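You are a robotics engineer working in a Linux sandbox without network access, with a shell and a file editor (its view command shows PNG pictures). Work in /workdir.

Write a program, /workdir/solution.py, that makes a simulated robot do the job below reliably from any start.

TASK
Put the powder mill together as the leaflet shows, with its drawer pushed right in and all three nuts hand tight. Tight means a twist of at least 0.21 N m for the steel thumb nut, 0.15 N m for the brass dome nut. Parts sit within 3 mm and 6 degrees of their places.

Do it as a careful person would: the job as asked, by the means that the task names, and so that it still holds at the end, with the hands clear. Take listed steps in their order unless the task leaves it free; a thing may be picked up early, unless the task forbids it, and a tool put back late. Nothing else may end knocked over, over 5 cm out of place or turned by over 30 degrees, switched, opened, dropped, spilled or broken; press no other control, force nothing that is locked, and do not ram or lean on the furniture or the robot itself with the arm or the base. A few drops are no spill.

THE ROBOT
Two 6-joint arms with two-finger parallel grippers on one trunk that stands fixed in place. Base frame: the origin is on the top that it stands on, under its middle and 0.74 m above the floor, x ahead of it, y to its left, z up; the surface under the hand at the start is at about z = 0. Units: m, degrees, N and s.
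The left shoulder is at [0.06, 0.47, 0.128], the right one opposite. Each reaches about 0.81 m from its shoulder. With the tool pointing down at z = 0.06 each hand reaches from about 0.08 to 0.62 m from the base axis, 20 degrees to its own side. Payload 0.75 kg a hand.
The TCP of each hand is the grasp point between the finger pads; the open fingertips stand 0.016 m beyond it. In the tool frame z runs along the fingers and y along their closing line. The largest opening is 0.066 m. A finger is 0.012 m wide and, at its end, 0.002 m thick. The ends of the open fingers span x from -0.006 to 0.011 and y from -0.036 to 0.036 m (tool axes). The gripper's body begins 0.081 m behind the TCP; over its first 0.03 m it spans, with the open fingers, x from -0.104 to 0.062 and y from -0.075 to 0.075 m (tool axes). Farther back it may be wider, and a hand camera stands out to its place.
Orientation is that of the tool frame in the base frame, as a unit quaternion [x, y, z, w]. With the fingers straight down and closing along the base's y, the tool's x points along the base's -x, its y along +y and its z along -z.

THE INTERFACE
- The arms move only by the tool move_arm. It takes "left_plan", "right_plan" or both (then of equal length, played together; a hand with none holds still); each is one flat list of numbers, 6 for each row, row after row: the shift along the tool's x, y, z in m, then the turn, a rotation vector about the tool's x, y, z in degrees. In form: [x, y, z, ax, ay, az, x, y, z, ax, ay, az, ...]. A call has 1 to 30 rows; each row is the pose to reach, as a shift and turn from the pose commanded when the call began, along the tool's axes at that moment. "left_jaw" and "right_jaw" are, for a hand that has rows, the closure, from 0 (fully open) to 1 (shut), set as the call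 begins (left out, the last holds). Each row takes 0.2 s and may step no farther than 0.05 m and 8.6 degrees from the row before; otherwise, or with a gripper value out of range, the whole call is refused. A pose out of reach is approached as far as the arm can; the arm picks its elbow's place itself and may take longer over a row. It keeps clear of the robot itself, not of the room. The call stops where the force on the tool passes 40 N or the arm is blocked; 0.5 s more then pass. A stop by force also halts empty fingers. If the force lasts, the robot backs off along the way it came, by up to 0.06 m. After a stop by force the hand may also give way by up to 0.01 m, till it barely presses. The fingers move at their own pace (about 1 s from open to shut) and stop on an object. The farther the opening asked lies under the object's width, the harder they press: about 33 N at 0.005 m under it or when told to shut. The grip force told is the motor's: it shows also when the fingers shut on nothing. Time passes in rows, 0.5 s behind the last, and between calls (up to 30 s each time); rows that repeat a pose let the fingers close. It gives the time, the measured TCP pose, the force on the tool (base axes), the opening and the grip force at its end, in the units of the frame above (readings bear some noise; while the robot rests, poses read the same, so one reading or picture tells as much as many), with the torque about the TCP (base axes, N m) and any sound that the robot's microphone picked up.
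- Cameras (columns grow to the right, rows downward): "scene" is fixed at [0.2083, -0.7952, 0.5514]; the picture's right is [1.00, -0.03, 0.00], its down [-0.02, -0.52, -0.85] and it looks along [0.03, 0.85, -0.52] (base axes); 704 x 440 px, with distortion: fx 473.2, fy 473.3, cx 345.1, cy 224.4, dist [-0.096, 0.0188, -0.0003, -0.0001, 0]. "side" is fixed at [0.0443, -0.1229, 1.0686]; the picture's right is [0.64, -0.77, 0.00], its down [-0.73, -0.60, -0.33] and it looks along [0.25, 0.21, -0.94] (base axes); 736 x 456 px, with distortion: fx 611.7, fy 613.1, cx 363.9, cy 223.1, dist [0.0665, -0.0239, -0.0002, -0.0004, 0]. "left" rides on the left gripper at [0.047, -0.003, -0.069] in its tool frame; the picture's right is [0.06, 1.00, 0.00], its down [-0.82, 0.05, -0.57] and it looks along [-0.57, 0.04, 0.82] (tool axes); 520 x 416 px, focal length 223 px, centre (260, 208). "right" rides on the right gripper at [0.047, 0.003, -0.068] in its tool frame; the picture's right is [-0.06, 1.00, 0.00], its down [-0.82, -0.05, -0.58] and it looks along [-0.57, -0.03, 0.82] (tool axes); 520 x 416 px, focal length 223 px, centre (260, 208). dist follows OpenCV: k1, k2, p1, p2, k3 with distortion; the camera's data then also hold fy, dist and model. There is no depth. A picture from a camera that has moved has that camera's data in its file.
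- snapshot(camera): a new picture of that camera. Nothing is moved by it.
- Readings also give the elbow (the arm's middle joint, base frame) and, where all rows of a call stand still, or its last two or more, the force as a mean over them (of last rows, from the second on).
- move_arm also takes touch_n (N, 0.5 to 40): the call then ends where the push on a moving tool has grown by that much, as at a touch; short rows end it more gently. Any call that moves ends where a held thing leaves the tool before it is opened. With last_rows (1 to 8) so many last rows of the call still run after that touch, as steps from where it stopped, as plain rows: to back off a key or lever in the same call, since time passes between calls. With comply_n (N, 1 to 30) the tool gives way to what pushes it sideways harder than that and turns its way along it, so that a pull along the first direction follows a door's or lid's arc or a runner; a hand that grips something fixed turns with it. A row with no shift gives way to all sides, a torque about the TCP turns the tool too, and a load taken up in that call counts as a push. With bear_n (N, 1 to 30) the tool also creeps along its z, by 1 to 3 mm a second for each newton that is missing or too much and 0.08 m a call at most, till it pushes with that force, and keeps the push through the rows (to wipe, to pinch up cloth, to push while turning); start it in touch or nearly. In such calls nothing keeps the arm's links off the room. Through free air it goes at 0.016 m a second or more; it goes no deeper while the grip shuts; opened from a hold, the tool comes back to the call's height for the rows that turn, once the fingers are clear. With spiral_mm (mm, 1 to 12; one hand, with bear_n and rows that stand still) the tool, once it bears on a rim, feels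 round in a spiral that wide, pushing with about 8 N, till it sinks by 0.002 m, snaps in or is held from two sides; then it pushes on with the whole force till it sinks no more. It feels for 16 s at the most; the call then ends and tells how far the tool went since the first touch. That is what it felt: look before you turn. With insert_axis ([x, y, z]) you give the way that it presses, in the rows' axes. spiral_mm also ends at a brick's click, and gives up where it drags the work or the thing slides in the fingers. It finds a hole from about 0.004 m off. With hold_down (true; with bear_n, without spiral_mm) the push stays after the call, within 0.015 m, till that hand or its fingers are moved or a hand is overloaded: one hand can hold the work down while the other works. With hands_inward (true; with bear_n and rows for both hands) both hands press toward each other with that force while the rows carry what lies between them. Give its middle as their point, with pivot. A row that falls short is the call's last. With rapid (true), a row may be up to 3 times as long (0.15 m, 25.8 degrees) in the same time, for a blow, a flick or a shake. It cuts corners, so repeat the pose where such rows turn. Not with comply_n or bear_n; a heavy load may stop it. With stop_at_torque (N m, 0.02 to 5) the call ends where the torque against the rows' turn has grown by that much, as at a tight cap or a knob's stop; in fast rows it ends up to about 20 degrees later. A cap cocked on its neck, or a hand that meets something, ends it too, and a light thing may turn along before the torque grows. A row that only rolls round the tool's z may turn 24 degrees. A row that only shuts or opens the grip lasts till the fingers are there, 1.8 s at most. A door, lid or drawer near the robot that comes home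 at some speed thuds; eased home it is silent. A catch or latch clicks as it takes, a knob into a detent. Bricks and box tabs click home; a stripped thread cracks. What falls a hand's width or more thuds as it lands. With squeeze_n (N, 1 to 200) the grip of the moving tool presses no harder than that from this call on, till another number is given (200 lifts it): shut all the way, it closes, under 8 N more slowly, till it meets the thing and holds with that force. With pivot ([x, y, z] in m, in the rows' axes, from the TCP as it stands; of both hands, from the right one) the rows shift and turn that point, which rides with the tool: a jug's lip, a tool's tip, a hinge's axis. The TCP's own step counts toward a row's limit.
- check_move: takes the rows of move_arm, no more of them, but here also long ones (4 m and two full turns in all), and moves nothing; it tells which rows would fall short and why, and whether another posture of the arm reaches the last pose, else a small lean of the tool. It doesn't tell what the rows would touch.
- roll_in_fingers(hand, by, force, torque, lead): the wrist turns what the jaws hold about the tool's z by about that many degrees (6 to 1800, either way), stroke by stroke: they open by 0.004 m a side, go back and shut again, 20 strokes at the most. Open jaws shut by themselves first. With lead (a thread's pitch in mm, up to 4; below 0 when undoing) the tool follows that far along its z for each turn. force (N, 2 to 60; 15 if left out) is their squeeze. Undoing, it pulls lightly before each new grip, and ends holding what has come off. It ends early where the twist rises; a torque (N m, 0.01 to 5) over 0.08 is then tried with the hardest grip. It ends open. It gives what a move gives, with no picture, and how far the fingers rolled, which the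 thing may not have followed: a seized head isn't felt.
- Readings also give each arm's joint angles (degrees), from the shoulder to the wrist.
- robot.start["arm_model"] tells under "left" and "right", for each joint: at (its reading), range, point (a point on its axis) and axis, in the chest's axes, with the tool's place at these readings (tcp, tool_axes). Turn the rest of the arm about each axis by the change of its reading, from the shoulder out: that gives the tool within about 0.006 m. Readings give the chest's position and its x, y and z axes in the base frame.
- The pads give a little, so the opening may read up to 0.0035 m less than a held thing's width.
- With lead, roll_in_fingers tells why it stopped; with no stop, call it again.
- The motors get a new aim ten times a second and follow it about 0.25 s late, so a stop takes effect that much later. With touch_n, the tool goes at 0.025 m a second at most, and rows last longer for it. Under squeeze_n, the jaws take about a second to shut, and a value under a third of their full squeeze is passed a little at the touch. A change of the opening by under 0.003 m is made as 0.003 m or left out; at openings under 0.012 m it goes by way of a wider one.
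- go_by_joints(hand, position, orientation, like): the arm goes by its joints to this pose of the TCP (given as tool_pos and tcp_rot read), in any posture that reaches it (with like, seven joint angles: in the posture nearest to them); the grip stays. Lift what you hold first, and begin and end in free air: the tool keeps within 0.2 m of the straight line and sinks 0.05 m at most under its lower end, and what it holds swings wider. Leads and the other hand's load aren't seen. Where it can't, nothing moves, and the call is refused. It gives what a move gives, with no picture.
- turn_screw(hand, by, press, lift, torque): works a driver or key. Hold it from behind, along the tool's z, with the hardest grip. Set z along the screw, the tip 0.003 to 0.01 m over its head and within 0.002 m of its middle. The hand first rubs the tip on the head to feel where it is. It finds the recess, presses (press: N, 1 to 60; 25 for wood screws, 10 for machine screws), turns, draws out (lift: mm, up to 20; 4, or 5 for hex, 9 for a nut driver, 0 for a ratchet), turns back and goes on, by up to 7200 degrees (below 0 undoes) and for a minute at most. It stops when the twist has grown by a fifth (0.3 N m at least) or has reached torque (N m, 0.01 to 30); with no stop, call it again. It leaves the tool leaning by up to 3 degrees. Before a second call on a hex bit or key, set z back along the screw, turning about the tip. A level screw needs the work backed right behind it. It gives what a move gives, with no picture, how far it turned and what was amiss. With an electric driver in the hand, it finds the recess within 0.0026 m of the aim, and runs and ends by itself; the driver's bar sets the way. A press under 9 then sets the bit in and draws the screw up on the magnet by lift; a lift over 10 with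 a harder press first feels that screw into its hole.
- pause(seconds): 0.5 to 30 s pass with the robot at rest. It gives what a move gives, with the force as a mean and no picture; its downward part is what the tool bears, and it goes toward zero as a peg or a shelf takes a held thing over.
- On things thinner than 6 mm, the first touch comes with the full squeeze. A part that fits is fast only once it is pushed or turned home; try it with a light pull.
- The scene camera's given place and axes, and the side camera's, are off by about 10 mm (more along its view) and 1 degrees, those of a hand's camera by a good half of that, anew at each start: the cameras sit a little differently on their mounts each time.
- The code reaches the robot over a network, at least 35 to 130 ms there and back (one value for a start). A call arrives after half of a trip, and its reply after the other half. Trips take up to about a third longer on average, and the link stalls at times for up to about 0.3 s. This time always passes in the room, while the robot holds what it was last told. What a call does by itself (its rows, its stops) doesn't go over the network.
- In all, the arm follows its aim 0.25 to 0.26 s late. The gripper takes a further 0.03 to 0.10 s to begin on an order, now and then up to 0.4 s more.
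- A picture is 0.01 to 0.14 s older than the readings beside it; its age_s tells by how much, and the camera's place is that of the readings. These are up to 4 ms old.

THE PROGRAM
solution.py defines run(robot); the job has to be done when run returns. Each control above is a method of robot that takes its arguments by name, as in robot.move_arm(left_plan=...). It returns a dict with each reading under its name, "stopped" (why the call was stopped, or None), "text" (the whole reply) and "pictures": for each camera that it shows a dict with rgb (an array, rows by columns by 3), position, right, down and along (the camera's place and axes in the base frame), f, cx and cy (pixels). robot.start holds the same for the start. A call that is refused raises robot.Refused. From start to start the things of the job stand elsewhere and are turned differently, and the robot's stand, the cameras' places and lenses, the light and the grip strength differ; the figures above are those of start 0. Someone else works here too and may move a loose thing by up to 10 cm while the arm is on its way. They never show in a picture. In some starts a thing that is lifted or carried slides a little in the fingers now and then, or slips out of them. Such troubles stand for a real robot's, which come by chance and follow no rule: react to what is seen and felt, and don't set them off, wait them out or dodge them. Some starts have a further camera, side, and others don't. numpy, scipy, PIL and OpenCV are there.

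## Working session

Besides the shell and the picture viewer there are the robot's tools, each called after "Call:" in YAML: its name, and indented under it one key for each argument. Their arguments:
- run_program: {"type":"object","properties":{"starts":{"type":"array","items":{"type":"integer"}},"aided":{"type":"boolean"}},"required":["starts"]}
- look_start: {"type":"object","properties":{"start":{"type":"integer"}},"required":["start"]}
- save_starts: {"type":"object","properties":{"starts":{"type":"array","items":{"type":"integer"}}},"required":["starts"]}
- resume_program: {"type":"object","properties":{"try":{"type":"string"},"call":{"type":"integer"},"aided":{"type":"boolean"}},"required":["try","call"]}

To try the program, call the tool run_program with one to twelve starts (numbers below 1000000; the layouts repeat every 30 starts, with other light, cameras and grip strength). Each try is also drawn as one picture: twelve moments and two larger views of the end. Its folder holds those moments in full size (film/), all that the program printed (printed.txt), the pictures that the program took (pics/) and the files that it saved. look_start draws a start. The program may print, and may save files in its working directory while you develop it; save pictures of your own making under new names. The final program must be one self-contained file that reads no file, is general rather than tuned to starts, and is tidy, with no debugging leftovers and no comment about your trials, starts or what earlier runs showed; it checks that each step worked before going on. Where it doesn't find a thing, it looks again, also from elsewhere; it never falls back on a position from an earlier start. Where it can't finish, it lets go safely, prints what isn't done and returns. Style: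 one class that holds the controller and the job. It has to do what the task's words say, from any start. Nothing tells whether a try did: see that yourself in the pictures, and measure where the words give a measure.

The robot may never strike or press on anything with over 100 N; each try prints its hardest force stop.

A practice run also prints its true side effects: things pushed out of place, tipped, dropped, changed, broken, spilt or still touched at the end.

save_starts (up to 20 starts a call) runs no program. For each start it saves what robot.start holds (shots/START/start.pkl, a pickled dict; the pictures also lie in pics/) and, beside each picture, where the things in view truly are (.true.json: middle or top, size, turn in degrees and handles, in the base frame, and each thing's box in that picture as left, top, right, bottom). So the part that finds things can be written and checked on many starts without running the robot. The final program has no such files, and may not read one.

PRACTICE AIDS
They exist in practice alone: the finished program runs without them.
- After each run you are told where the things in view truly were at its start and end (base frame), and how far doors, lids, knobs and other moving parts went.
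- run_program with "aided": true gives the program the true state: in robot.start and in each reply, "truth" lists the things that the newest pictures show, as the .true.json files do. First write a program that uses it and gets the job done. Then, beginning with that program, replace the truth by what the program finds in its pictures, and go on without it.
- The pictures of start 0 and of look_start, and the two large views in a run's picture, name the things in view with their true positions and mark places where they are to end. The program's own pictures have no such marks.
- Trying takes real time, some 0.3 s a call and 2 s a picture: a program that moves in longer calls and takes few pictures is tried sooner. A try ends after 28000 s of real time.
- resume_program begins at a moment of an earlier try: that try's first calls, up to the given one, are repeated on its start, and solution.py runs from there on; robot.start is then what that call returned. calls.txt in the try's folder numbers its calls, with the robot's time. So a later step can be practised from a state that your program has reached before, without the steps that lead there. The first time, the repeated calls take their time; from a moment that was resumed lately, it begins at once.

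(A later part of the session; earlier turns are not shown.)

```bash
cd /workdir; cat src/30_vision.py src/35_map.py src/36_parts.py
```

```text
# ---------------------------------------------------------------------------- pictures

def camera_pose(shot):
    pose = shift(*shot['position'])
    pose[:3, :3] = Rotation.from_matrix(np.c_[shot['right'], shot['down'], shot['along']]).as_matrix()
    return pose


def direction_field(image):
    """The direction of the edges at each pixel, as the cosine and sine of twice its angle."""
    smooth = cv2.GaussianBlur(image, (0, 0), 0.7)
    dx, dy = cv2.Sobel(smooth, -1, 1, 0) / 8, cv2.Sobel(smooth, -1, 0, 1) / 8
    field = np.dstack([(dx * dx - dy * dy).sum(2), (2 * dx * dy).sum(2)])
    return field / ((dx * dx + dy * dy).sum(2, keepdims=True) + 40)


def doubled(normals):
    """Unit vectors in the form that a direction field has."""
    return np.c_[normals[:, 0] ** 2 - normals[:, 1] ** 2, 2 * normals[:, 0] * normals[:, 1]]


def develop(shot):
    """A picture with its light and its field of edge directions, sharp and blurred."""
    light = cv2.GaussianBlur(shot['rgb'].astype(np.float32) ** 2, (0, 0), 0.6)
    field = direction_field(np.sqrt(light))
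    return Record(rgb=shot['rgb'], light=light, field=field,
                  coarse=cv2.GaussianBlur(field, (0, 0), 1.8), focal=shot['f'],
                  centre=np.array([shot['cx'], shot['cy']]) - 0.5,
                  free=np.ones(light.shape[:2], np.uint8))


def project(picture, points):
    """Pixels of points in the camera's frame."""
    return points[..., :2] / np.maximum(points[..., 2:], 0.002) * picture.focal + picture.centre


def sample(image, pixels, mode=cv2.INTER_LINEAR):
    """The image at a table of pixels; zero outside it."""
    return cv2.remap(image, pixels.astype(np.float32), None, mode)


def blank(mask, picture, points):
    """Clears in a mask the convex hull of points that are given in the camera's frame."""
    pixels = project(picture, points[points[:, 2] > 0]).clip(-3e4, 3e4).round().astype(np.int32)
    if len(pixels):
        cv2.fillConvexPoly(mask, cv2.convexHull(pixels), 0)


def visible_edges(picture, body, pose, others=()):
    """Points on a shape's edges that the camera sees, and their normals in the picture.

    The poses of the shape and of the others that may hide it are in the camera's frame.
    """
    eye = inverse(pose)[:3, 3]
    edges = [(body.points, body.strides)]
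    edges += [edge for s in body.solids if s.kind == 'lathe' for edge in contour(s, eye)]
    points, strides = (np.vstack(part) for part in zip(*edges))
    seen = apply(pose, points)
    pixels = project(picture, seen)
    step = project(picture, apply(pose, points + strides)) - pixels
    length = np.linalg.norm(step, axis=1)
    height, width = picture.free.shape
    good = (seen[:, 2] > 0.02) & np.all((pixels > 4) & (pixels < [width - 5, height - 5]), 1)
    good &= length * seen[:, 2] > 0.25 * EDGE_STEP * picture.focal
    good &= np.diff(np.cumsum(length * good) // 2.5, prepend=-1) > 0
    index = np.flatnonzero(good)
    column, row = pixels[index].round().astype(int).T
    index = index[picture.free[row, column] > 0]
    for other, place in [(body, pose), *others]:
        back = inverse(place)
        index = index[~hidden(other, apply(back, seen[index]), back[:3, 3])]
    return points[index], step[index][:, ::-1] * [-1, 1] / length[index, None]


def edge_slopes(picture, pose, points):
    """How the points' pixels move with each of the six coordinates of a twist of the pose."""
    steps = np.diag([MM] * 3 + [0.5] * 3) * 0.01
    pixels = project(picture, apply(pose, points))
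    return np.stack([(project(picture, apply(pose @ twist(step), points)) - pixels) / step.sum()
                     for step in steps], -1)


def edge_agreement(picture, field, pose, twists, points, normals):
    """For each twist of the pose: how well the picture's edges run along the shape's, -1 to 1."""
    turns = Rotation.from_rotvec(twists[:, 3:], degrees=True).as_matrix()
    moved = points @ turns.transpose(0, 2, 1) + twists[:, None, :3]
    return (sample(field, project(picture, apply(pose, moved))) * doubled(normals)).sum(2).mean(1)


def search_pose(picture, pose, doubt, points, normals, random):
    """The twist, within the covariance doubt, that best lays the edges on the picture."""
    few = slice(None, None, 1 + len(points) // 160)
    points, normals = points[few], normals[few]
    slopes = edge_slopes(picture, pose, points)
    gain = np.einsum('nij,nik->jk', slopes, slopes) / len(points)
    values, axes = np.linalg.eigh(doubt)
    root = axes * np.sqrt(np.maximum(values, 0))
    pixels, mixes = np.linalg.eigh(root.T @ gain @ root)
    root, pixels = root @ mixes, np.sqrt(np.maximum(pixels, 1e-9))
    count = int(np.clip(np.prod(1 + 1.5 * pixels) * 8, 200, 6000))
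    tries = 1.3 * random.standard_normal((count, 6)) * np.minimum(pixels, 1)
    tries[0] = 0
    for field, scatter in ((picture.coarse, 2.0), (picture.coarse, 1.0), (picture.field, 0.5),
                           (picture.field, 0.0)):
        score = edge_agreement(picture, field, pose, tries @ root.T, points, normals)
        best = tries[np.argsort(0.004 * (tries ** 2).sum(1) - score)[:15]]
        noise = random.standard_normal((20, 15, 6)) * np.minimum(scatter / pixels, pixels).clip(0, 0.6)
        tries = np.vstack([best, (best + noise).reshape(-1, 6)])
    return root @ best[0]


def nearest_edges(picture, pixels, normals, reach):
    """The distance along each normal to the best edge within reach, and how clear that is."""
    along = np.arange(-reach - 1, reach + 1.25, 0.5)
    rays = pixels[:, None] + along[:, None] * normals[:, None]
    across = (normals[:, ::-1] * [1, -1])[:, None]
    light = sum(sample(picture.light, rays + k * across) for k in (-1.2, 0, 1.2)) / 3
    level = np.sqrt(gaussian_filter1d(light.mean(2), 8, axis=1, mode='nearest'))[:, 1:-1]
    slope = np.linalg.norm(light[:, 2:] - light[:, :-2], axis=2) / (2 * level + 20)
    left, middle, right = slope[:, :-2], slope[:, 1:-1], slope[:, 2:]
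    along = along[2:-2]
    merit = ((middle >= left) & (middle > right) & (middle > 3)) * np.sqrt(np.minimum(middle, 40))
    merit = merit * np.exp(-0.5 * (along / (0.6 * reach)) ** 2)
    peak = np.arange(len(pixels)), merit.argmax(1)
    bend = np.minimum(left[peak] - 2 * middle[peak] + right[peak], -1e-6)
    offset = along[peak[1]] + np.clip(0.25 * (left[peak] - right[peak]) / bend, -0.5, 0.5)
    return offset, (merit[peak] > 0) * np.minimum(middle[peak] / 15, 1)


def edge_evidence(picture, pose, points, normals, reach):
    """What the picture says about a twist of the pose, as information matrix and vector."""
    offset, weight = nearest_edges(picture, project(picture, apply(pose, points)), normals, reach)
    rows = np.einsum('ni,nij->nj', normals, edge_slopes(picture, pose, points))
    weight = weight / (1 + (offset / (0.35 * reach)) ** 2) / (1 + len(points) / 100) / 0.6 ** 2
    return rows.T * weight @ rows, rows.T * weight @ offset


# ---------------------------------------------------------------------------- the bench map

CELL = 2 * MM
MAP_CORNER = np.array([-0.16, -0.8])
MAP_SIZE = (500, 800)
MARGINS = (2 * MM, 4 * MM, 8 * MM, 14 * MM, 22 * MM)


def cells(points):
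    index = np.clip(((points[..., :2] - MAP_CORNER) / CELL).astype(int), 0, np.array(MAP_SIZE) - 1)
    return index[..., 0], index[..., 1]


def disc(radius):
    size = 2 * round(radius / CELL) + 1
    return cv2.getStructuringElement(cv2.MORPH_ELLIPSE, (size, size))


def grown(relief):
    """A height map, grown sideways by each of the margins."""
    return [cv2.dilate(relief, disc(margin)) for margin in MARGINS]


def clearance(reliefs, points):
    """The widest of the margins that the points keep from everything on the bench."""
    index, kept = cells(points), 0.0
    for margin, relief in zip(MARGINS, reliefs):
        if np.any(points[:, 2] < relief[index]):
            break
        kept = margin
    return kept


# ---------------------------------------------------------------------------- the parts

ANY_TURN = range(0, 360, 15)
HEX_TURNS = range(0, 360, 60)
LEANS = (0, 10, -10, 20, -20, 30, -30, 40, -40, 50, -50, 60, -60)


def pinch(point, width, floor, cost=0, flips=(0, 180), leans=LEANS):
    """A way to hold a part.

    point lies between the pads, width is the thickness there and floor the least height of the
    fingertips, in mm of the part's frame. cost counts against it in planning; flips and leans
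    are the turns of the hand about the vertical and about its closing line that suit it.
    """
    return Record(point=np.array(point) * MM, width=width * MM, floor=floor * MM, cost=cost,
                  flips=flips, leans=leans)


def handling(turns, level, entries, *pinches, thread=0):
    """How a part is put in.

    turns leave it looking the same, and level is the height of its seat in the mill. entries
    are the heights over the seat at which it meets something, and thread is the way that it
    is screwed down, all in mm.
    """
    return Record(turns=turns, level=level * MM, entries=np.array(entries) * MM, pinches=pinches,
                  thread=thread * MM)


def round_pinches(height, width, floor):
    """A round part is held by its middle, or a little aside where room is tight."""
    return pinch((0, 0, height), width, floor), pinch((2.5, 0, height), width, floor + 1, cost=3)


HANDLING = {
    'drawer': handling((0,), 7.7, (0,), pinch((-20, 0, 24), 55.4, 12),
                       pinch((-34, 0, 24), 55.4, 12, cost=2), pinch((25, 0, 24), 55.4, 12, cost=2)),
    'ring burr': handling(ANY_TURN, 62, (22, 8), *round_pinches(16, 45, 10)),
    'spindle': handling(HEX_TURNS, 50, (36, 12), pinch((0, 0, 119), 9, 100)),
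    'hopper': handling(ANY_TURN, 70, (122, 51, 14), pinch((0, 41.4, 46), 3.2, 39)),
    'bridge bar': handling((0, 180), 130, (61, 47, 27), pinch((0, 0, 6), 22, 2),
                           pinch((28, 0, 6), 22, 2, cost=4), pinch((58, 0, 6), 22, 2, cost=7)),
    'thumb nut': handling(ANY_TURN, 142, (15,), *round_pinches(7, 27.6, 2), thread=7),
    'collar': handling(ANY_TURN, 142, (49, 35), *round_pinches(10, 24, 3)),
    'crank': handling((0,), 160, (31, 18), pinch((2, 0, 7), 24.5, 2), pinch((35, 0, 6), 21, 2, cost=3),
                      pinch((75.3, 0, 31), 22, 22, cost=5, flips=range(0, 360, 20))),
    'dome nut': handling(ANY_TURN, 178, (13,), *round_pinches(7, 25, 2), thread=7),
}
KNOB = pinch((-59, 0, 18.8), 17.4, 5, leans=(22, -22, 30, -30))
LOOSE_PARTS = ('drawer', 'ring burr', 'hopper', 'bridge bar', 'thumb nut 1', 'thumb nut 2', 'collar',
               'crank', 'dome nut')
DRAWER_OUT, DRAWER_STARTED, DRAWER_HOME = -104 * MM, -68 * MM, -8 * MM
CRANK_POINTS = 210
CRANK_STOP = shift(x=0.072, z=0.186) @ turn('y', -98)
NUDGES = [np.eye(4)] * 2 + [turn('z', angle) @ shift(x=radius * MM) @ turn('z', -angle)
                            for radius in (1.2, 2.4) for angle in (0, 180, 60, 240, 120, 300)]
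TWISTS = [turn('z', angle) for angle in (0, 0, 6, -6, 12, -12, 18, -18, 24, -24, 30)]
STROKE = 160

# pads is the height of the grip on a nut, step the turn between two readings of the twist; the
# twists that are aimed at and that are enough leave a margin over what the task asks.
NUTS = {'thumb nut': Record(pads=10 * MM, pitch=1.17 * MM, step=5, aim=0.32, enough=0.27),
        'dome nut': Record(pads=6 * MM, pitch=1.1 * MM, step=9, aim=0.24, enough=0.2)}


def kind_of(name):
    return name.rstrip(' 12')


def grasp_pose(hold, flip, lean):
    """The pose of the TCP in a part's frame, with the tool leaning about its closing line."""
    grasp = shift(*hold.point) @ turn('z', flip) @ turn('y', lean) @ DOWN @ inverse(PAD)
    lowest = apply(grasp, finger_hull(0, 1, (0, 20)))[:, 2].min()
    return shift(z=max(0, hold.floor - lowest)) @ grasp


def gape(hold):
    """The opening with which the fingers come down round a part."""
    return min(OPENING, hold.width + 15 * MM)


def ajar(hold):
    """The opening with which the fingers let go."""
    return min(OPENING, hold.width + 9 * MM)
```

```bash
cd /workdir; cat src/37_find.py src/40_state.py src/50_motion.py
```

```text
# ---------------------------------------------------------------------------- finding things

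def look_of(level, turns, *tints):
    """How a thing looks from above.

    level is the height of its clearest outline, in mm, and turns are the ways it may point. The
    tints tell by how much its first solids are lighter, redder and yellower than the bench.
    """
    return Record(level=level * MM, turns=turns, tints=np.float32(tints))


BRASS, STEEL = (-0.5, 0.24, 0.68), (0.15, 0.03, 0.01)
WALNUT, BEECH = (-0.35, 0.31, 0.22), (-0.25, 0.24, 0.35)
LOOKS = {
    'mill': look_of(61.8, range(-24, 25, 4), WALNUT, WALNUT),
    'leaflet': look_of(0, range(-27, 28, 2), (0.35, 0.06, 0.08)),
    'stand': look_of(20, range(-45, 45, 5), BEECH),
    'drawer': look_of(33, range(0, 360, 5), BEECH, (-0.45, 0.2, 0.5)),
    'ring burr': look_of(22, (0,), STEEL),
    'hopper': look_of(54, (0,), BRASS),
    'bridge bar': look_of(12, range(0, 180, 3), (-0.4, -0.25, 0.18)),
    'thumb nut': look_of(14, (0,), STEEL),
    'collar': look_of(18, (0,), (0.25, 0.07, 0.09)),
    'crank': look_of(10, range(0, 360, 4), (-0.4, 0.6, 0.07), (-0.4, 0.6, 0.07)),
    'dome nut': look_of(12, (0,), BRASS),
}
TO_TINT = np.float32([[1 / 3, 1, 0], [1 / 3, -1, 1], [1 / 3, 0, -1]])
WORK_AREA = np.s_[80:420, 50:790]


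def overhead(picture, level):
    """A picture laid on the bench map at a height: its edges, its tint and each cell's weight."""
    lens = np.diag([picture.focal, picture.focal, 1.0])
    lens[:2, 2] = picture.centre
    x, y = MAP_CORNER + CELL / 2
    warp = lens @ inverse(picture.camera)[:3] @ [[0, CELL, x], [CELL, 0, y], [0, 0, level], [0, 0, 1]]
    rays = np.dstack([*np.indices(picture.free.shape)[::-1], np.ones(picture.free.shape)]) @ inverse(lens).T
    steep = np.maximum(-rays @ picture.camera[2, :3] / np.linalg.norm(rays, axis=2), 0)
    height = max(picture.camera[2, 3] - level, 0.1)
    light = cv2.GaussianBlur(picture.light, (0, 0), 0.3 * CELL * picture.focal / height)
    laid, weight = (cv2.warpPerspective(image, warp, MAP_SIZE[::-1], flags=cv2.WARP_INVERSE_MAP | cv2.INTER_LINEAR)
                    for image in (np.sqrt(light), np.float32(picture.free * steep ** 4 * 0.3 / height)))
    tint = cv2.transform(cv2.log(laid + 8), TO_TINT.T)
    bench = tint[WORK_AREA][weight[WORK_AREA] > 0.1]
    return direction_field(laid), tint - (np.median(bench[::5], axis=0) if len(bench) else 0), weight


def likeness(tint, wanted):
    """How near the tints of a map are to the wanted one, from 0 to 1."""
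    scale = np.float32([0.6, 0.06, 0.06]) + np.float32([0, 0.3, 0.3]) * np.abs(wanted)
    return np.exp(-0.5 * np.square(tint - wanted) @ scale ** -2)


def template_mean(layer, points, values):
    """For each cell: the mean of a map at these offsets, each taken times its value."""
    index = (points[:, :2] / CELL).round().astype(int)
    half = np.abs(index).max()
    kernel = np.zeros((2 * half + 1,) * 2, np.float32)
    np.add.at(kernel, tuple((index + half).T), values / len(points))
    return cv2.filter2D(layer, -1, kernel, borderType=cv2.BORDER_CONSTANT)


def match_map(kind, pictures):
    """For each cell of the bench map: how well a kind of thing fits there, and at which turn."""
    look, body = LOOKS[kind], SHAPES[kind]
    layers, total = 0, 0.15
    for picture in pictures:
        field, tint, weight = overhead(picture, look.level)
        layers = layers + weight * np.stack([*cv2.split(field), *(likeness(tint, t) for t in look.tints)])
        total = total + weight
    layers = layers / total
    outline = (np.abs(body.points[:, 2] - look.level) < 0.5 * MM) & (np.abs(body.strides[:, 2]) < 0.01 * MM)
    faces = [np.unique((np.vstack(solid.skin) * [1, 1, 0]).round(3), axis=0) for solid in body.solids]
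    best, turns = np.zeros(MAP_SIZE), np.zeros(MAP_SIZE)
    for angle in look.turns:
        spin = turn('z', angle)
        along = apply(spin, body.strides[outline])[:, :2]
        wanted = doubled(along / np.linalg.norm(along, axis=1, keepdims=True) * [1, -1])
        edges = sum(template_mean(layers[k], apply(spin, body.points[outline]), wanted[:, k]) for k in (0, 1))
        colour = np.mean([template_mean(layer, apply(spin, face), 1) for layer, face in zip(layers[2:], faces)], 0)
        score = (edges + 0.2) * np.sqrt(np.maximum(colour, 0))
        turns[score > best] = angle
        best = np.maximum(best, score)
    return best, turns


def best_matches(score, turns, count, apart):
    """The poses and scores of the best few places of a match map within the work area."""
    left = np.zeros(MAP_SIZE)
    left[WORK_AREA] = score[WORK_AREA]
    for _ in range(count):
        cell = np.unravel_index(left.argmax(), MAP_SIZE)
        yield shift(*(MAP_CORNER + CELL * (np.array(cell) + 0.5))) @ turn('z', turns[cell]), left[cell]
        cv2.circle(left, (int(cell[1]), int(cell[0])), int(apart / CELL), 0, -1)


def verify(kind, pose, doubt, pictures, random):
    """How well a shape's edges agree with the best views of a place, and the pose they suggest."""
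    views = [(picture, inverse(picture.camera) @ pose) for picture in pictures]
    views = [(picture, seen, *visible_edges(picture, SHAPES[kind], seen)) for picture, seen in views]
    total, score, step = 10.0, 0.0, np.zeros(6)
    for picture, seen, points, normals in sorted(views, key=lambda view: -len(view[2]))[:4]:
        if len(points) >= 12:
            best = search_pose(picture, seen, doubt, points, normals, random)
            total += len(points)
            score += len(points) * edge_agreement(picture, picture.field, seen, best[None], points, normals)[0]
            step += len(points) * best
    return score / total, pose @ twist(step / total)


def knob_first(pose, pictures):
    """A drawer's pose or its reverse, whichever has the yellower spot where the knob belongs."""
    poses = pose, pose @ turn('z', 180)
    ends = cells(np.array([apply(each, KNOB.point) for each in poses]))
    views = (overhead(picture, KNOB.point[2]) for picture in pictures)
    yellow, total = np.sum([(tint[ends][:, 2] * weight[ends], weight[ends]) for _, tint, weight in views], 0)
    return poses[np.argmax(yellow / (total + 0.02))]


def candidates(kind, count, pictures, random):
    """The likeliest poses of a kind of thing, each with a score, by its look and its edges."""
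    size = np.ptp(SHAPES[kind].skin, axis=0).max()
    error = max(2.5, 0.02 * size / MM)
    doubt = spread(error, error, 0, 0, 0, 2.5 * (len(LOOKS[kind].turns) > 1))
    for pose, match in best_matches(*match_map(kind, pictures), count, max(0.02, size / 4)):
        agreement, pose = verify(kind, pose, doubt, pictures, random)
        yield match * agreement ** 2, knob_first(pose, pictures) if kind == 'drawer' else pose


def clutter_map(pictures, known):
    """The height of whatever doesn't look like the bench and lies outside the known cells.

    Nothing is taken to stand lower than 0.05 m, and broad things as rising steeply beyond that.
    """
    odd, total = 0, 0.03
    for picture in pictures:
        _, tint, weight = overhead(picture, 0.01)
        odd, total = odd + weight * (1 - likeness(tint / 1.6, np.zeros(3))), total + weight
    found = np.uint8((odd / total > 0.22) & ~known)
    found[:cells(np.array([0.1, 0]))[0]] = 0
    found = cv2.morphologyEx(found, cv2.MORPH_OPEN, disc(6 * MM))
    found = cv2.morphologyEx(found, cv2.MORPH_CLOSE, disc(12 * MM))
    depth = cv2.distanceTransform(found, cv2.DIST_L2, 3) * CELL
    return found * np.clip(2.7 * depth, 0.05, 0.24)

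# ---------------------------------------------------------------------------- the job

ARM_DOUBT = block_diag(spread(1.5, 1.5, 2, 0.3, 0.3, 0.3), np.diag([1.5, 1.5, 1.5, 2.5, 2, 1.5]) ** 2)
SLACK_DOUBT = np.diag([0.1, 0.12, 0.12, 0.2, 0.2, 0.2]) ** 2
MOUNT_DOUBT = spread(4.5, 4.5, 9, 0.5, 0.5, 0.5)
FIT_DOUBT = spread(0.15, 0.15, 0.2, 0.1, 0.1, 0.1)
FIXED = np.zeros((6, 6))
VIEWS = ((0.27, 0.1, 90, 0), (0.37, 0.2, 90, 0), (0.32, 0.3, 0, 8), (0.24, 0.22, -35, 0),
         (0.16, 0.2, 0, 0), (0.28, 0.45, 80, 0))


class MillAssembly:
    """The controller and the job."""

    def __init__(self, robot):
        self.robot = robot
        self.random = np.random.default_rng(0)
        self.state = np.zeros(0)
        self.cov = np.zeros((0, 0))
        self.things = {}
        self.clutter = np.zeros(MAP_SIZE, np.float32)
        self.arms = [Record(name=name, side=side, parent=None, anchor=None, load=None,
                            slot=self.new_slot(block_diag(ARM_DOUBT, SLACK_DOUBT)),
                            sag=np.zeros(6), play=JOINT_PLAY)
                     for name, side in SIDES.items()]
        self.read(robot.start)
        for arm in self.arms:
            arm.aim = arm.fitted_at = arm.joints
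            mount = (inverse(arm_links(arm.side, arm.joints)[2])
                     @ camera_pose(robot.start['pictures'][arm.name]))
            arm.camera = Record(parent=arm, anchor=mount, slot=self.new_slot(MOUNT_DOUBT))
        self.add_thing('trunk', 'trunk', np.eye(4), FIXED)

    # ------------------------------------------------------------------ what is where

    def new_slot(self, covariance):
        start = len(self.state)
        self.state = np.r_[self.state, np.zeros(len(covariance))]
        self.cov = block_diag(self.cov, covariance)
        return np.arange(start, len(self.state))

    def add_thing(self, name, kind, pose, doubt, parent=None):
        thing = self.things.get(name) or Record(name=name, kind=kind, shape=SHAPES[kind],
                                                slot=self.new_slot(FIXED))
        self.things[name] = thing
        self.attach(thing, parent, pose, doubt)
        return thing

    def attach(self, thing, parent, pose, doubt):
        """Forgets where a thing was: it is now at this pose, and moves with that parent."""
        thing.parent = parent
        thing.anchor = pose if parent is None else inverse(self.pose(parent)) @ pose
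        self.state[thing.slot] = 0
        self.cov[thing.slot, :] = self.cov[:, thing.slot] = 0
        self.loosen(thing, doubt)

    def loosen(self, thing, doubt):
        self.cov[np.ix_(thing.slot, thing.slot)] += doubt

    def tool(self, arm, joints, state=None):
        """Where the TCP truly is at these joint readings."""
        base, offset, slack = (self.state if state is None else state)[arm.slot].reshape(3, 6)
        foot = shoulder(arm.side)
        return (shift(*foot) @ twist(base) @ shift(*-foot)
                @ arm_links(arm.side, joints + offset + slack)[2])

    def joints_for(self, arm, tool):
        """The joint readings at which the TCP truly is at this pose."""
        base, offset, slack = self.state[arm.slot].reshape(3, 6)
        foot = shoulder(arm.side)
        return arm_joints(arm.side, shift(*foot) @ inverse(twist(base)) @ shift(*-foot) @ tool) - offset - slack

    def pose(self, item, picture=None, state=None):
        """The pose of a hand, a camera or a thing, now or when a picture was taken."""
        state = self.state if state is None else state
        if item.anchor is None:
            return self.tool(item, picture.joints[item.name] if picture else item.joints, state)
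        local = item.anchor @ twist(state[item.slot])
        return local if item.parent is None else self.pose(item.parent, picture, state) @ local

    def in_view(self, thing, picture, state):
        """A thing's pose in the camera, and how its twist changes with the state."""
        def seen(values):
            return (inverse(self.pose(picture.arm.camera, picture, values))
                    @ self.pose(thing, picture, values))

        pose, slopes = seen(state), np.zeros((6, len(state)))
        back, slots = inverse(pose), set()
        for item in (thing, picture.arm.camera):
            while item is not None:
                slots.update(item.slot[self.cov[item.slot, item.slot] > 0])
                item = item.parent
        for k in slots:
            nudged = state.copy()
            nudged[k] += 1e-5
            change = (back @ seen(nudged)) / 1e-5
            slopes[:, k] = *change[:3, 3], *np.degrees([change[2, 1], change[0, 2], change[1, 0]])
        return pose, slopes

    def fit(self, thing, picture, least=0.3):
        """Lays a thing's edges on a picture and, where they agree, corrects the state.

        Returns whether they did, or None where too little of the thing is in view.
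        """
        to_camera = inverse(self.pose(picture.arm.camera, picture))
        others = [(other.shape, to_camera @ self.pose(other, picture))
                  for other in self.things.values() if other is not thing]
        state = self.state
        pose, slopes = self.in_view(thing, picture, state)
        points, normals = visible_edges(picture, thing.shape, pose, others)
        if len(points) < 12:
            return None
        guess = pose @ twist(search_pose(picture, pose, slopes @ self.cov @ slopes.T + FIT_DOUBT,
                                         points, normals, self.random))
        for reach in (3, 2.5, 2, 1.5):
            points, normals = visible_edges(picture, thing.shape, guess, others)
            if len(points) < 12:
                return None
            information, pull = edge_evidence(picture, guess, points, normals, reach)
            pose, slopes = self.in_view(thing, picture, state)
            miss = untwist(inverse(guess) @ pose) + slopes @ (self.state - state)
            link = self.cov @ slopes.T
            doubt = slopes @ link + FIT_DOUBT
            blend = inverse(np.eye(6) + information @ doubt)
            push = blend @ (pull - information @ miss)
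            state = self.state + link @ push
            guess = guess @ twist(miss + doubt @ push)
        thing.agreement = edge_agreement(picture, picture.field, guess, np.zeros((1, 6)), points, normals)[0]
        thing.surprise = np.sqrt(push @ doubt @ push)
        thing.count = len(points)
        if thing.agreement < least or thing.surprise > 6:
            return False
        self.state = state
        self.cov = self.cov - link @ blend @ information @ link.T
        self.cov = (self.cov + self.cov.T) / 2
        return True

    def snapshot(self, arm):
        return self.robot.snapshot(camera=arm.name)['pictures'][arm.name]

    def as_picture(self, arm, shot):
        picture = develop(shot)
        picture.arm, picture.width = arm, arm.width
        picture.joints = {each.name: each.joints for each in self.arms}
        picture.joints[arm.name] = arm_joints(arm.side, camera_pose(shot) @ inverse(arm.camera.anchor))
        return picture

    def mask_fingers(self, picture):
        camera = picture.arm.camera
        to_camera = inverse(camera.anchor @ twist(self.state[camera.slot]))
        for side in (1, -1):
            root = finger_hull(picture.width, side, (54, 72))
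            for hull in (np.vstack([finger_hull(picture.width, side, (0, 72)), [-0.04, side * picture.width / 2, -0.09]]),
                         np.vstack([root, root + [0, 0.1 * side, 0], [-0.04, 0.15 * side, -0.09]])):
                pixels = project(picture, apply(to_camera, hull)).round().astype(np.int32)
                cv2.fillConvexPoly(picture.free, cv2.convexHull(pixels), 0)
        picture.free = cv2.erode(picture.free, np.ones((5, 5), np.uint8))

    def calibrate_mount(self, picture):
        """Finds the camera's place on the gripper from the fingers in its picture."""
        arm = picture.arm
        fingers = Record(name='fingers', shape=finger_edges(picture.width), parent=arm,
                         anchor=np.eye(4), slot=self.new_slot(FIXED))
        return any(self.fit(fingers, picture, least=0.6) for _ in range(3))

    def age_slack(self, picture):
        """What was learnt of the slack in the joints fades as the arm moves on."""
        arm = picture.arm
        kept = np.exp(-np.abs(picture.joints[arm.name] - arm.fitted_at).sum() / 80 - 0.02)
        arm.fitted_at, slot = picture.joints[arm.name], arm.slot[12:]
        self.state[slot] *= kept
        self.cov[slot, :] *= kept
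        self.cov[:, slot] *= kept
        self.cov[np.ix_(slot, slot)] += (1 - kept ** 2) * SLACK_DOUBT

    def look(self, arm):
        """A new picture from a hand's camera, already used to locate that hand by the mill."""
        picture = self.as_picture(arm, self.snapshot(arm))
        self.mask_fingers(picture)
        self.age_slack(picture)
        if 'mill' in self.things:
            self.fit(self.things['mill'], picture)
        picture.camera = self.pose(arm.camera, picture)
        return picture

    # ------------------------------------------------------------------ moving

    def read(self, reply):
        for arm in self.arms:
            tool = shift(*reply[arm.name + '_tool_pos'])
            tool[:3, :3] = Rotation.from_quat(reply[arm.name + '_tcp_rot']).as_matrix()
            arm.joints = arm_joints(arm.side, tool)
            arm.width = reply[arm.name + '_gripper_width']
        return reply

    def send(self, arm, aims, width=None):
        """Plays joint aims as rows of move_arm."""
        aims = subdivide(arm.side, [arm.aim, *aims], 0.048, 8.3)[1:]
        jaw = {} if width is None else {arm.name + '_jaw': float(np.clip(1 - width / OPENING, 0, 1))}
        for start in range(0, len(aims), 30):
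            batch = aims[start:start + 30]
            back = inverse(arm_links(arm.side, arm.aim)[2])
            rows = np.ravel([untwist(back @ arm_links(arm.side, aim)[2]) for aim in batch])
            reply = self.read(self.robot.move_arm(**{arm.name + '_plan': rows.tolist()}, **jaw))
            arm.aim = batch[-1]
            if arm.load and arm.width < 0.6 * arm.grip:
                raise Mishap(f'the {self.let_go(arm).name} slipped out of the fingers')
            if reply['stopped'] or any('reach' in key for key in reply):
                raise Mishap(f'the {arm.name} arm fell short: {reply["stopped"] or "out of reach"}')

    def drive(self, arm, path, width=None, free=True):
        """Goes through joint waypoints, aiming past each by the lag that friction causes.

        In free air, that lag is learnt from where the arm comes to rest.
        """
        start = last = arm.joints
        lag, way, aims = arm.aim - start, np.zeros(6), []
        for goal in subdivide(arm.side, [start, *path], 0.04, 7.5)[1:]:
            moving = np.abs(goal - last) > 0.06
            way = np.where(moving, np.sign(goal - last), way)
            lag = np.where(moving, arm.sag + way * arm.play, lag)
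            last = np.where(moving, goal, last)
            aims.append(last + lag)
        self.send(arm, aims, width)
        if free:
            short = (last - arm.joints) * (way != 0)
            arm.sag = arm.sag + 0.35 * short
            arm.play = np.clip(arm.play + 0.25 * short * way * (np.abs(last - start) > 0.7), 0.05, 2.5)

    def straight(self, arm, start, end, stride):
        """Joint waypoints along the straight line between two poses of the tool."""
        step = untwist(inverse(start) @ end)
        count = int(max(np.linalg.norm(step[:3]) / stride, np.linalg.norm(step[3:]) / 5)) + 1
        return [self.joints_for(arm, start @ twist(step * (k + 1) / count)) for k in range(count)]

    def slide(self, arm, goal, stride=0.012, **options):
        """Moves the tool in a straight line, as far as the arm reaches."""
        path = list(itertools.takewhile(lambda joints: joints[2] > 15,
                                        self.straight(arm, self.pose(arm), goal, stride)))
        if path:
            self.drive(arm, path, **options)

    def settle(self, arm, goal, tolerance=1 * MM, point=np.zeros(3), **options):
        """Slides to a pose until a point of the tool's frame is within tolerance of its place."""
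        for _ in range(4):
            self.slide(arm, goal, **options)
            error = apply(goal, point) - apply(self.pose(arm), point)
            if np.linalg.norm(error * [1, 1, 0.6]) < tolerance:
                break

    def set_jaws(self, arm, width):
        """Opens or shuts the fingers, with the joints relaxed so that they don't creep on."""
        self.send(arm, [arm.joints + arm.sag], width)

    def roll(self, arm, degrees, step=23.0, rest=0, **options):
        """Turns the hand about its own axis, clockwise as seen from above. Returns the reply."""
        count = int(abs(degrees) / step) + 1
        rows = np.outer(np.minimum(np.arange(1, count + rest + 1) / count, 1), [0, 0, 0, 0, 0, degrees])
        reply = self.read(self.robot.move_arm(**{arm.name + '_plan': rows.ravel().tolist()}, **options))
        arm.aim = arm.aim - arm.side * degrees * np.eye(6)[5]
        if reply['stopped']:
            self.regain_aim(arm)
        return reply

    def regain_aim(self, arm):
        """Sets the commanded pose anew after calls that have moved it by themselves."""
        aim = arm.joints + arm.sag
        tool = arm_links(arm.side, aim)[2]
        self.read(self.robot.go_by_joints(
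            hand=arm.name, position=tool[:3, 3].tolist(), like=np.insert(aim, 2, 0).tolist(),
            orientation=Rotation.from_matrix(tool[:3, :3]).as_quat().tolist()))
        arm.aim = aim
```

```bash
cd /workdir; cat src/60_plan.py src/65_survey.py src/70_handle.py
```

```text
    # ------------------------------------------------------------------ planning

    def other(self, arm):
        return self.arms[arm is self.arms[0]]

    def relief(self, without=None, hand=None):
        """The height map of all that stands on the bench, and of a hand above it."""
        clouds = [apply(self.pose(thing), thing.shape.skin) for thing in self.things.values()
                  if thing is not without and not any(arm.load is thing for arm in self.arms)]
        if hand:
            clouds.append(apply(self.pose(hand), gripper_points(hand.width)))
        points, relief = np.vstack(clouds), self.clutter.copy()
        np.maximum.at(relief, cells(points), points[:, 2].astype(np.float32))
        return relief

    def held(self, arm):
        """The pose of the load in the tool's frame."""
        return arm.load.anchor @ twist(self.state[arm.load.slot])

    def stations(self, arm, joints):
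        """Joint waypoints above and around a pose, drawn toward the shoulder where need be."""
        moves = [shift(z=z) for z in (0.02, 0.05, 0.09, 0.14, 0.2, 0.27)]
        moves += [turn('z', angle) @ shift(x=x, z=z) @ turn('z', -angle)
                  for angle in range(0, 360, 45) for x, z in ((0.05, 0.005), (0.11, 0.02), (0.08, 0.1))]
        for move in moves:
            tool = move @ arm_links(arm.side, joints)[2]
            for _ in range(30):
                if arm_joints(arm.side, tool)[2] > 26:
                    break
                tool[:2, 3] += 0.015 * (shoulder(arm.side) - tool[:3, 3])[:2]
            if in_range(arm_joints(arm.side, tool)):
                yield arm_joints(arm.side, tool)

    def route(self, arm, goal, width):
        """The shortest joint path to a goal that keeps the hand and its load off everything."""
        reliefs = grown(self.relief(hand=self.other(arm)))
        points = np.vstack([gripper_points(width), finger_points(arm.width)])
        if arm.load:
            points = np.vstack([points, apply(self.held(arm), arm.load.shape.skin[::7])])
        ends = [self.tool(arm, joints) for joints in (arm.joints, goal)]

        def free(joints, widest):
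            tool = self.tool(arm, joints)
            margin = min(widest, *(0.3 * gap(tool, end) for end in ends))
            if margin < 1.5 * MARGINS[0]:
                return True
            moved = apply(tool, points)
            relief = reliefs[np.searchsorted(MARGINS, margin, side='right') - 1]
            return np.all(moved[:, 2] - margin > relief[cells(moved)])

        stations = [*self.stations(arm, arm.joints), *self.stations(arm, goal)]
        for widest in MARGINS[:0:-1]:
            nodes = np.array([arm.joints, goal, *(joints for joints in stations if free(joints, widest))])
            tools = [self.tool(arm, joints) for joints in nodes]
            length = np.array([[gap(a, b) for a in tools] for b in tools]) + 0.03
            length += MM * np.abs(nodes[:, None] - nodes).max(2)
            checked = set()
            for _ in range(250):
                before = dijkstra(length, indices=0, return_predecessors=True)[1]
                if before[1] < 0:
                    break
                path = [1]
                while path[0] != 0:
                    path.insert(0, before[path[0]])
                for a, b in set(zip(path, path[1:])) - checked:
                    steps = np.linspace(nodes[a], nodes[b], int(length[a, b] / 0.012) + 2)
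                    if not all(free(joints, widest) for joints in self.random.permutation(steps)):
                        length[a, b] = length[b, a] = 0
                        break
                    checked.add((a, b))
                else:
                    return np.repeat(nodes[path[1:]], 2, axis=0)[:-1]
        raise Mishap(f'the {arm.name} arm has no free way')

    def travel(self, arm, tool, width=None, alone=True):
        """Takes the tool to a pose over whatever is in the way; the other arm makes room."""
        if alone and abs(self.other(arm).joints[0]) > 8:
            self.park(self.other(arm))
        self.drive(arm, self.route(arm, self.joints_for(arm, tool), width or arm.width), width)

    def park(self, arm):
        rest = arm_joints(arm.side, shift(0.3, arm.side * SHOULDER[1], 0.28) @ DOWN)
        self.drive(arm, self.route(arm, rest, arm.width))

    def effort(self, arm, tool, lift, reliefs, points):
        """How awkward it is to come down by lift to this pose; infinite where it can't be done."""
        low, high = self.joints_for(arm, tool), self.joints_for(arm, shift(z=lift) @ tool)
        if not (in_range(low) and in_range(high)) or np.abs(high - low).max() > 60:
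            return np.inf
        room = clearance(reliefs, apply(tool, points))
        if room == 0:
            return np.inf
        glance = 180 - tilt(tool @ arm.camera.anchor)
        return (0.016 / room + max(0, 50 - high[2]) / 20 + max(0, glance - 45) / 15
                + max(0, 25 - abs(low[4])) / 10 + abs(low[3]) / 100 + abs(low[5]) / 400)

    def grips(self, holds):
        """All the ways to hold a part by these pinches."""
        return [Record(arm=arm, hold=hold, grasp=grasp_pose(hold, flip, lean), cost=hold.cost + abs(lean) / 20)
                for arm in self.arms for hold in holds for flip in hold.flips for lean in hold.leans]

    def easiest(self, grip, poses, lift, reliefs, opening):
        """The least effort of a grip at any of these poses of the part, and which pose that is."""
        points = gripper_points(opening(grip.hold))
        return min((self.effort(grip.arm, pose @ grip.grasp, lift, reliefs, points), k)
                   for k, pose in enumerate(poses))

    def rate_grips(self, part, seats, lift, holds):
        """The grips, each with its effort of taking the part and of coming down on the best seat."""
        reliefs, grips = grown(self.relief(without=part)), self.grips(holds)
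        turns = HANDLING[part.kind].turns
        lying = [self.pose(part) @ turn('z', angle) for angle in turns]
        for grip in grips:
            grip.take, which = self.easiest(grip, lying, 0.04, reliefs, gape)
            grip.turn = turns[which]
            grip.put, grip.seat = self.easiest(grip, seats, lift, reliefs, ajar) if seats else (0, None)
            grip.put += 2 * grip.hold.cost
        return grips

    def free_spots(self, part, origin):
        """Poses at which a part would stand well apart from everything, the nearest first."""
        relief = self.relief(without=part)
        relief[cells(apply(self.pose(self.things['mill']), DOORWAY))] = 1
        taken, turns = cv2.dilate(relief, disc(0.035)) > 0, HANDLING[part.kind].turns
        spots = [shift(x, y) @ turn('z', angle)
                 for x in np.arange(0.14, 0.47, 0.04) for y in np.arange(-0.44, 0.45, 0.04)
                 for angle in range(0, 360 // len(turns), 30)]
        return sorted((spot for spot in spots if not taken[cells(apply(spot, part.shape.skin[::5]))].any()),
                      key=lambda spot: np.linalg.norm(spot[:3, 3] - origin))

    def plan_relay(self, part, grips, onward=True):
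        """The best grip and spot for moving a part on the bench, with the effort of going on."""
        def best_few(effort):
            usable = sorted((grip for grip in grips if effort(grip) < np.inf), key=effort)
            return [grip for arm in self.arms for grip in [grip for grip in usable if grip.arm is arm][:4]]

        def least(few, effort, poses, opening):
            options = [(effort(grip), *self.easiest(grip, poses, 0.04, reliefs, opening), grip) for grip in few]
            return min(((own + there, k, grip) for own, there, k, grip in options),
                       key=lambda option: option[0], default=(np.inf, 0, None))

        def taking(grip):
            return grip.cost + grip.take

        def putting(grip):
            return grip.cost + grip.put

        reliefs, origin = grown(self.relief(without=part)), self.pose(part)[:3, 3]
        takers, putters, best = best_few(taking), best_few(putting), Record(cost=np.inf)
        if not (takers and putters):
            return best
        floor = min(map(taking, takers)) + 0.8 + onward * (min(map(putting, putters)) + 0.8)
        turns = HANDLING[part.kind].turns
        for spot in self.free_spots(part, origin):
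            way = 5 * np.linalg.norm(spot[:3, 3] - origin)
            if floor + way > best.cost:
                break
            poses = [spot @ turn('z', angle) for angle in turns[::1 + len(turns) // 20]]
            cost, which, grip = least(takers, taking, poses, ajar)
            if onward and cost < best.cost:
                cost += least(putters, putting, poses, gape)[0]
            if cost + way < best.cost:
                best = Record(cost=cost + way, grip=grip, spot=poses[which])
        return best

    # ------------------------------------------------------------------ looking over the bench

    def tour(self):
        """Pictures of the whole bench by both hands, each time from somewhat different places."""
        nudge = shift(*self.random.uniform(-0.02, 0.02, 2)), turn('z', self.random.uniform(-10, 10))
        pictures = []
        for arm in sorted(self.arms, key=lambda arm: -abs(arm.joints[0])):
            for x, y, inward, lean in VIEWS:
                self.travel(arm, nudge[0] @ shift(x, arm.side * y, 0.28) @ nudge[1]
                            @ turn('z', -arm.side * inward) @ turn('y', -lean) @ DOWN, OPENING)
                pictures.append(self.look(arm))
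        return pictures

    def cover(self, pictures, things):
        """Blanks things in pictures, so that a search doesn't mistake them for something else."""
        for picture, thing in itertools.product(pictures, things):
            pose = inverse(picture.camera) @ self.pose(thing)
            for solid in thing.shape.solids:
                blank(picture.free, picture, apply(pose, np.vstack(solid.skin)[::7]))

    def locate(self, names, pictures):
        """Gives each of these things the place that suits it best, if all of them are seen."""
        kinds, places = [kind_of(name) for name in names], []
        for kind in dict.fromkeys(kinds):
            for score, pose in candidates(kind, kinds.count(kind) + 3, pictures, self.random):
                near = [place for place in places if np.linalg.norm(place.at - pose[:2, 3]) < 0.018]
                if not near:
                    places.append(Record(at=pose[:2, 3], scores={}, poses={}))
                place = near[0] if near else places[-1]
                if score > place.scores.get(kind, 0):
                    place.scores[kind], place.poses[kind] = score, pose
        table = np.array([[place.scores.get(kind, 0) for place in places] for kind in kinds])
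        missing = list(names)
        for row, column in zip(*linear_sum_assignment(table, maximize=True)):
            if table[row, column] > 0.08:
                self.add_thing(names[row], kinds[row], places[column].poses[kinds[row]], FIXED)
                missing.remove(names[row])
        if missing:
            raise Mishap('not seen: ' + ', '.join(missing))
        self.cover(pictures, [self.things[name] for name in names])

    def calibrate(self, pictures):
        """Finds the mill, and from it the errors of both arms."""
        state, cov = self.state.copy(), self.cov.copy()
        for pose, _ in best_matches(*match_map('mill', pictures), 3, 0.02):
            mill = self.add_thing('mill', 'mill', pose, spread(15, 15, 0, 0, 0, 4))
            fitted = []
            for picture in pictures:
                self.age_slack(picture)
                fitted += [picture.arm.name] if self.fit(mill, picture, least=0.4) else []
            if all(fitted.count(name) >= 3 for name in SIDES):
                break
            self.state, self.cov = state.copy(), cov.copy()
            del self.things['mill']
        else:
            raise Mishap('not seen: the mill')
        for picture in pictures:
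            self.age_slack(picture)
            self.fit(mill, picture)
            picture.camera = self.pose(picture.arm.camera, picture)

    def survey(self):
        """Finds the mill, the leaflets, the parts and whatever else stands on the bench."""
        pictures = self.tour()
        if 'mill' not in self.things:
            self.calibrate(pictures)
        for number, (score, pose) in enumerate(candidates('leaflet', 4, pictures, self.random)):
            if score > 0.28:
                self.add_thing(f'leaflet {number}', 'leaflet', pose, FIXED)
        self.cover(pictures, [thing for name, thing in self.things.items() if name not in LOOSE_PARTS])
        self.locate(['stand', *LOOSE_PARTS], pictures)
        stand, across = self.pose(self.things['stand']), heading(self.pose(self.things['mill'])) + 90
        spindle = self.add_thing('spindle', 'spindle', shift(*stand[:2, 3], 7.5 * MM) @ turn('z', across), FIXED)
        self.cover(pictures, [spindle])
        self.clutter = clutter_map(pictures, cv2.dilate(self.relief(), disc(0.025)) > 0)

    def search(self):
        """Looks over the bench again for the parts that aren't in the mill yet."""
        names = [part.name for part in self.loose_parts()] if 'spindle' in self.things else []
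        if names:
            pictures = self.tour()
            self.cover(pictures, [thing for name, thing in self.things.items() if name not in names])
            self.locate(names, pictures)

    # ------------------------------------------------------------------ taking and putting

    def see(self, arm, part, doubt):
        """Whether a new picture shows the part about where it is thought to be."""
        picture = self.look(arm)
        for scale in (1, 6):
            self.loosen(part, scale * doubt)
            if self.fit(part, picture, least=0.45):
                return True
        return False

    def take(self, part, grip):
        """Comes down round a part, correcting by pictures, and shuts the fingers on it."""
        def over(lift):
            return shift(z=lift) @ self.pose(part) @ grip.grasp

        arm, hold = grip.arm, grip.hold
        yaws = 3 * (len(HANDLING[part.kind].turns) < 3)
        self.attach(part, None, self.pose(part) @ turn('z', grip.turn), FIXED)
        tips = apply(grip.grasp, np.array([0, 0, FINGERTIP]))[2]
        above = min(part.shape.skin[:, 2].max() - tips, 0.022) + 6 * MM
        self.travel(arm, over(above + 0.022), gape(hold))
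        for lift, doubt in ((above, spread(3, 3, 0, 0, 0, yaws)), (0, spread(0.6, 0.6, 0, 0, 0, yaws / 5))):
            if not self.see(arm, part, doubt):
                raise Mishap(f'the {part.name} is not where it was')
            self.settle(arm, over(lift), 1.2 * MM, stride=0.012 if lift else 0.006)
        lying = self.pose(part)
        self.set_jaws(arm, 0)
        if not max(0.3 * MM, hold.width - 5 * MM) < arm.width < hold.width + 2 * MM:
            raise Mishap(f'the fingers missed the {part.name}')
        tool = self.pose(arm)
        across = apply(inverse(tool) @ lying, hold.point)[1]
        self.attach(part, arm, tool @ shift(y=-across) @ inverse(tool) @ lying,
                    spread(0.8, 0.8, 0.8, 1.5, 1.5, yaws / 2))
        arm.load, arm.grip, arm.hold = part, arm.width, hold

    def carry(self, arm, pose):
        """The pose of the tool that brings its load to this pose."""
        return pose @ inverse(self.held(arm))

    def offset(self, part, seat):
        """The twist from a seat to where the part is."""
        return untwist(inverse(seat) @ self.pose(part))

    def check_load(self, arm, slip=1.0):
        """Finds the load between the fingers, where it may have slid or swung."""
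        picture = self.look(arm)
        for scale in (slip, 3, 7):
            self.loosen(arm.load, spread_of(inverse(PAD) @ self.held(arm),
                                            scale ** 2 * spread(0.7, 0.1, 0.7, 0.4, 2, 0.4)))
            if self.fit(arm.load, picture, least=0.45):
                return
        raise Mishap(f'the {arm.load.name} is not seen between the fingers')

    def bring(self, arm, seat, entries):
        """Lifts the load, takes it over a seat and lines it up anew above each entry."""
        self.slide(arm, shift(z=0.03) @ self.pose(arm))
        self.check_load(arm)
        self.travel(arm, self.carry(arm, seat() @ shift(z=entries[0] + 0.012)))
        self.check_load(arm)
        for entry in entries:
            self.line_up(arm, lambda: seat() @ shift(z=entry + 4 * MM))

    def line_up(self, arm, place):
        """Holds the load at a place until a picture no longer shows it to be off."""
        for _ in range(4):
            self.settle(arm, self.carry(arm, place()), 0.7 * MM, self.held(arm)[:3, 3])
            self.check_load(arm, 0.5)
            off = self.offset(arm.load, place())
            if np.linalg.norm(off[:2]) < 1.3 * MM and np.linalg.norm(off[3:]) < 2.5:
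                break

    def press(self, arm, seat, axis=2, push=4 * MM, way=1):
        """Moves the load along an axis of its seat until it stops. Returns how far short that is."""
        left = goal = way * self.offset(arm.load, seat)[axis]
        while goal > -push and left - goal < push:
            goal = max(goal - 5 * MM, -push)
            self.slide(arm, self.carry(arm, seat @ shift(*way * goal * np.eye(3)[axis])),
                       stride=2.5 * MM, free=False)
            left = way * self.offset(arm.load, seat)[axis]
        return left

    def lower(self, arm, seat, tries):
        """Lowers the load on to its seat; where it catches, backs off and tries a little aside."""
        for aside in tries:
            left = self.press(arm, seat() @ aside)
            self.check_load(arm)
            if min(left, self.offset(arm.load, seat())[2]) < 2.5 * MM:
                return
            self.slide(arm, self.carry(arm, seat() @ shift(z=left + 3 * MM)), free=False)
            self.check_load(arm)
        raise Mishap(f'the {arm.load.name} does not go down')

    def let_go(self, arm):
        part, arm.load = arm.load, None
        self.attach(part, None, self.pose(part), FIXED)
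        return part

    def release(self, arm, rise=0.035):
        self.let_go(arm)
        self.set_jaws(arm, ajar(arm.hold))
        self.slide(arm, shift(z=rise) @ self.pose(arm))

    def set_down(self, arm, spot):
        """Puts the load on a free spot of the bench."""
        part = arm.load
        self.bring(arm, lambda: spot, [0.01])
        self.press(arm, spot, push=2 * MM)
        self.release(arm)
        self.attach(part, None, spot, FIXED)

    def move_on_bench(self, part, relay):
        self.take(part, relay.grip)
        self.set_down(relay.grip.arm, relay.spot)

    def set_aside(self, part):
        """Moves a part to a free spot, if it can be taken. Returns whether it could."""
        relay = self.plan_relay(part, self.rate_grips(part, [], 0, HANDLING[part.kind].pinches), onward=False)
        if relay.cost < np.inf:
            self.move_on_bench(part, relay)
        return relay.cost < np.inf

    def loose_parts(self):
        return [self.things[name] for name in LOOSE_PARTS if self.things[name].parent is None]

    def fetch(self, part, seats):
        """Takes a part with a grip that suits one of the seats, moving things first if need be."""
        way = HANDLING[part.kind]
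        for _ in range(4):
            grips = self.rate_grips(part, seats, way.entries[0] + 0.012, way.pinches)
            grip = min(grips, key=lambda grip: grip.cost + grip.take + grip.put)
            cost = grip.cost + grip.take + grip.put
            relay = self.plan_relay(part, grips) if cost > 7 and part.name in LOOSE_PARTS else None
            if relay and relay.cost + 1.5 < cost:
                self.move_on_bench(part, relay)
            elif cost < np.inf:
                self.take(part, grip)
                return grip
            else:
                near = [other for other in self.loose_parts() if other is not part
                        and np.linalg.norm(self.offset(other, self.pose(part))[:3]) < 0.13]
                if not any(self.set_aside(other) for other in self.random.permutation(near)):
                    break
        raise Mishap(f'there is no way to take the {part.name}')
```

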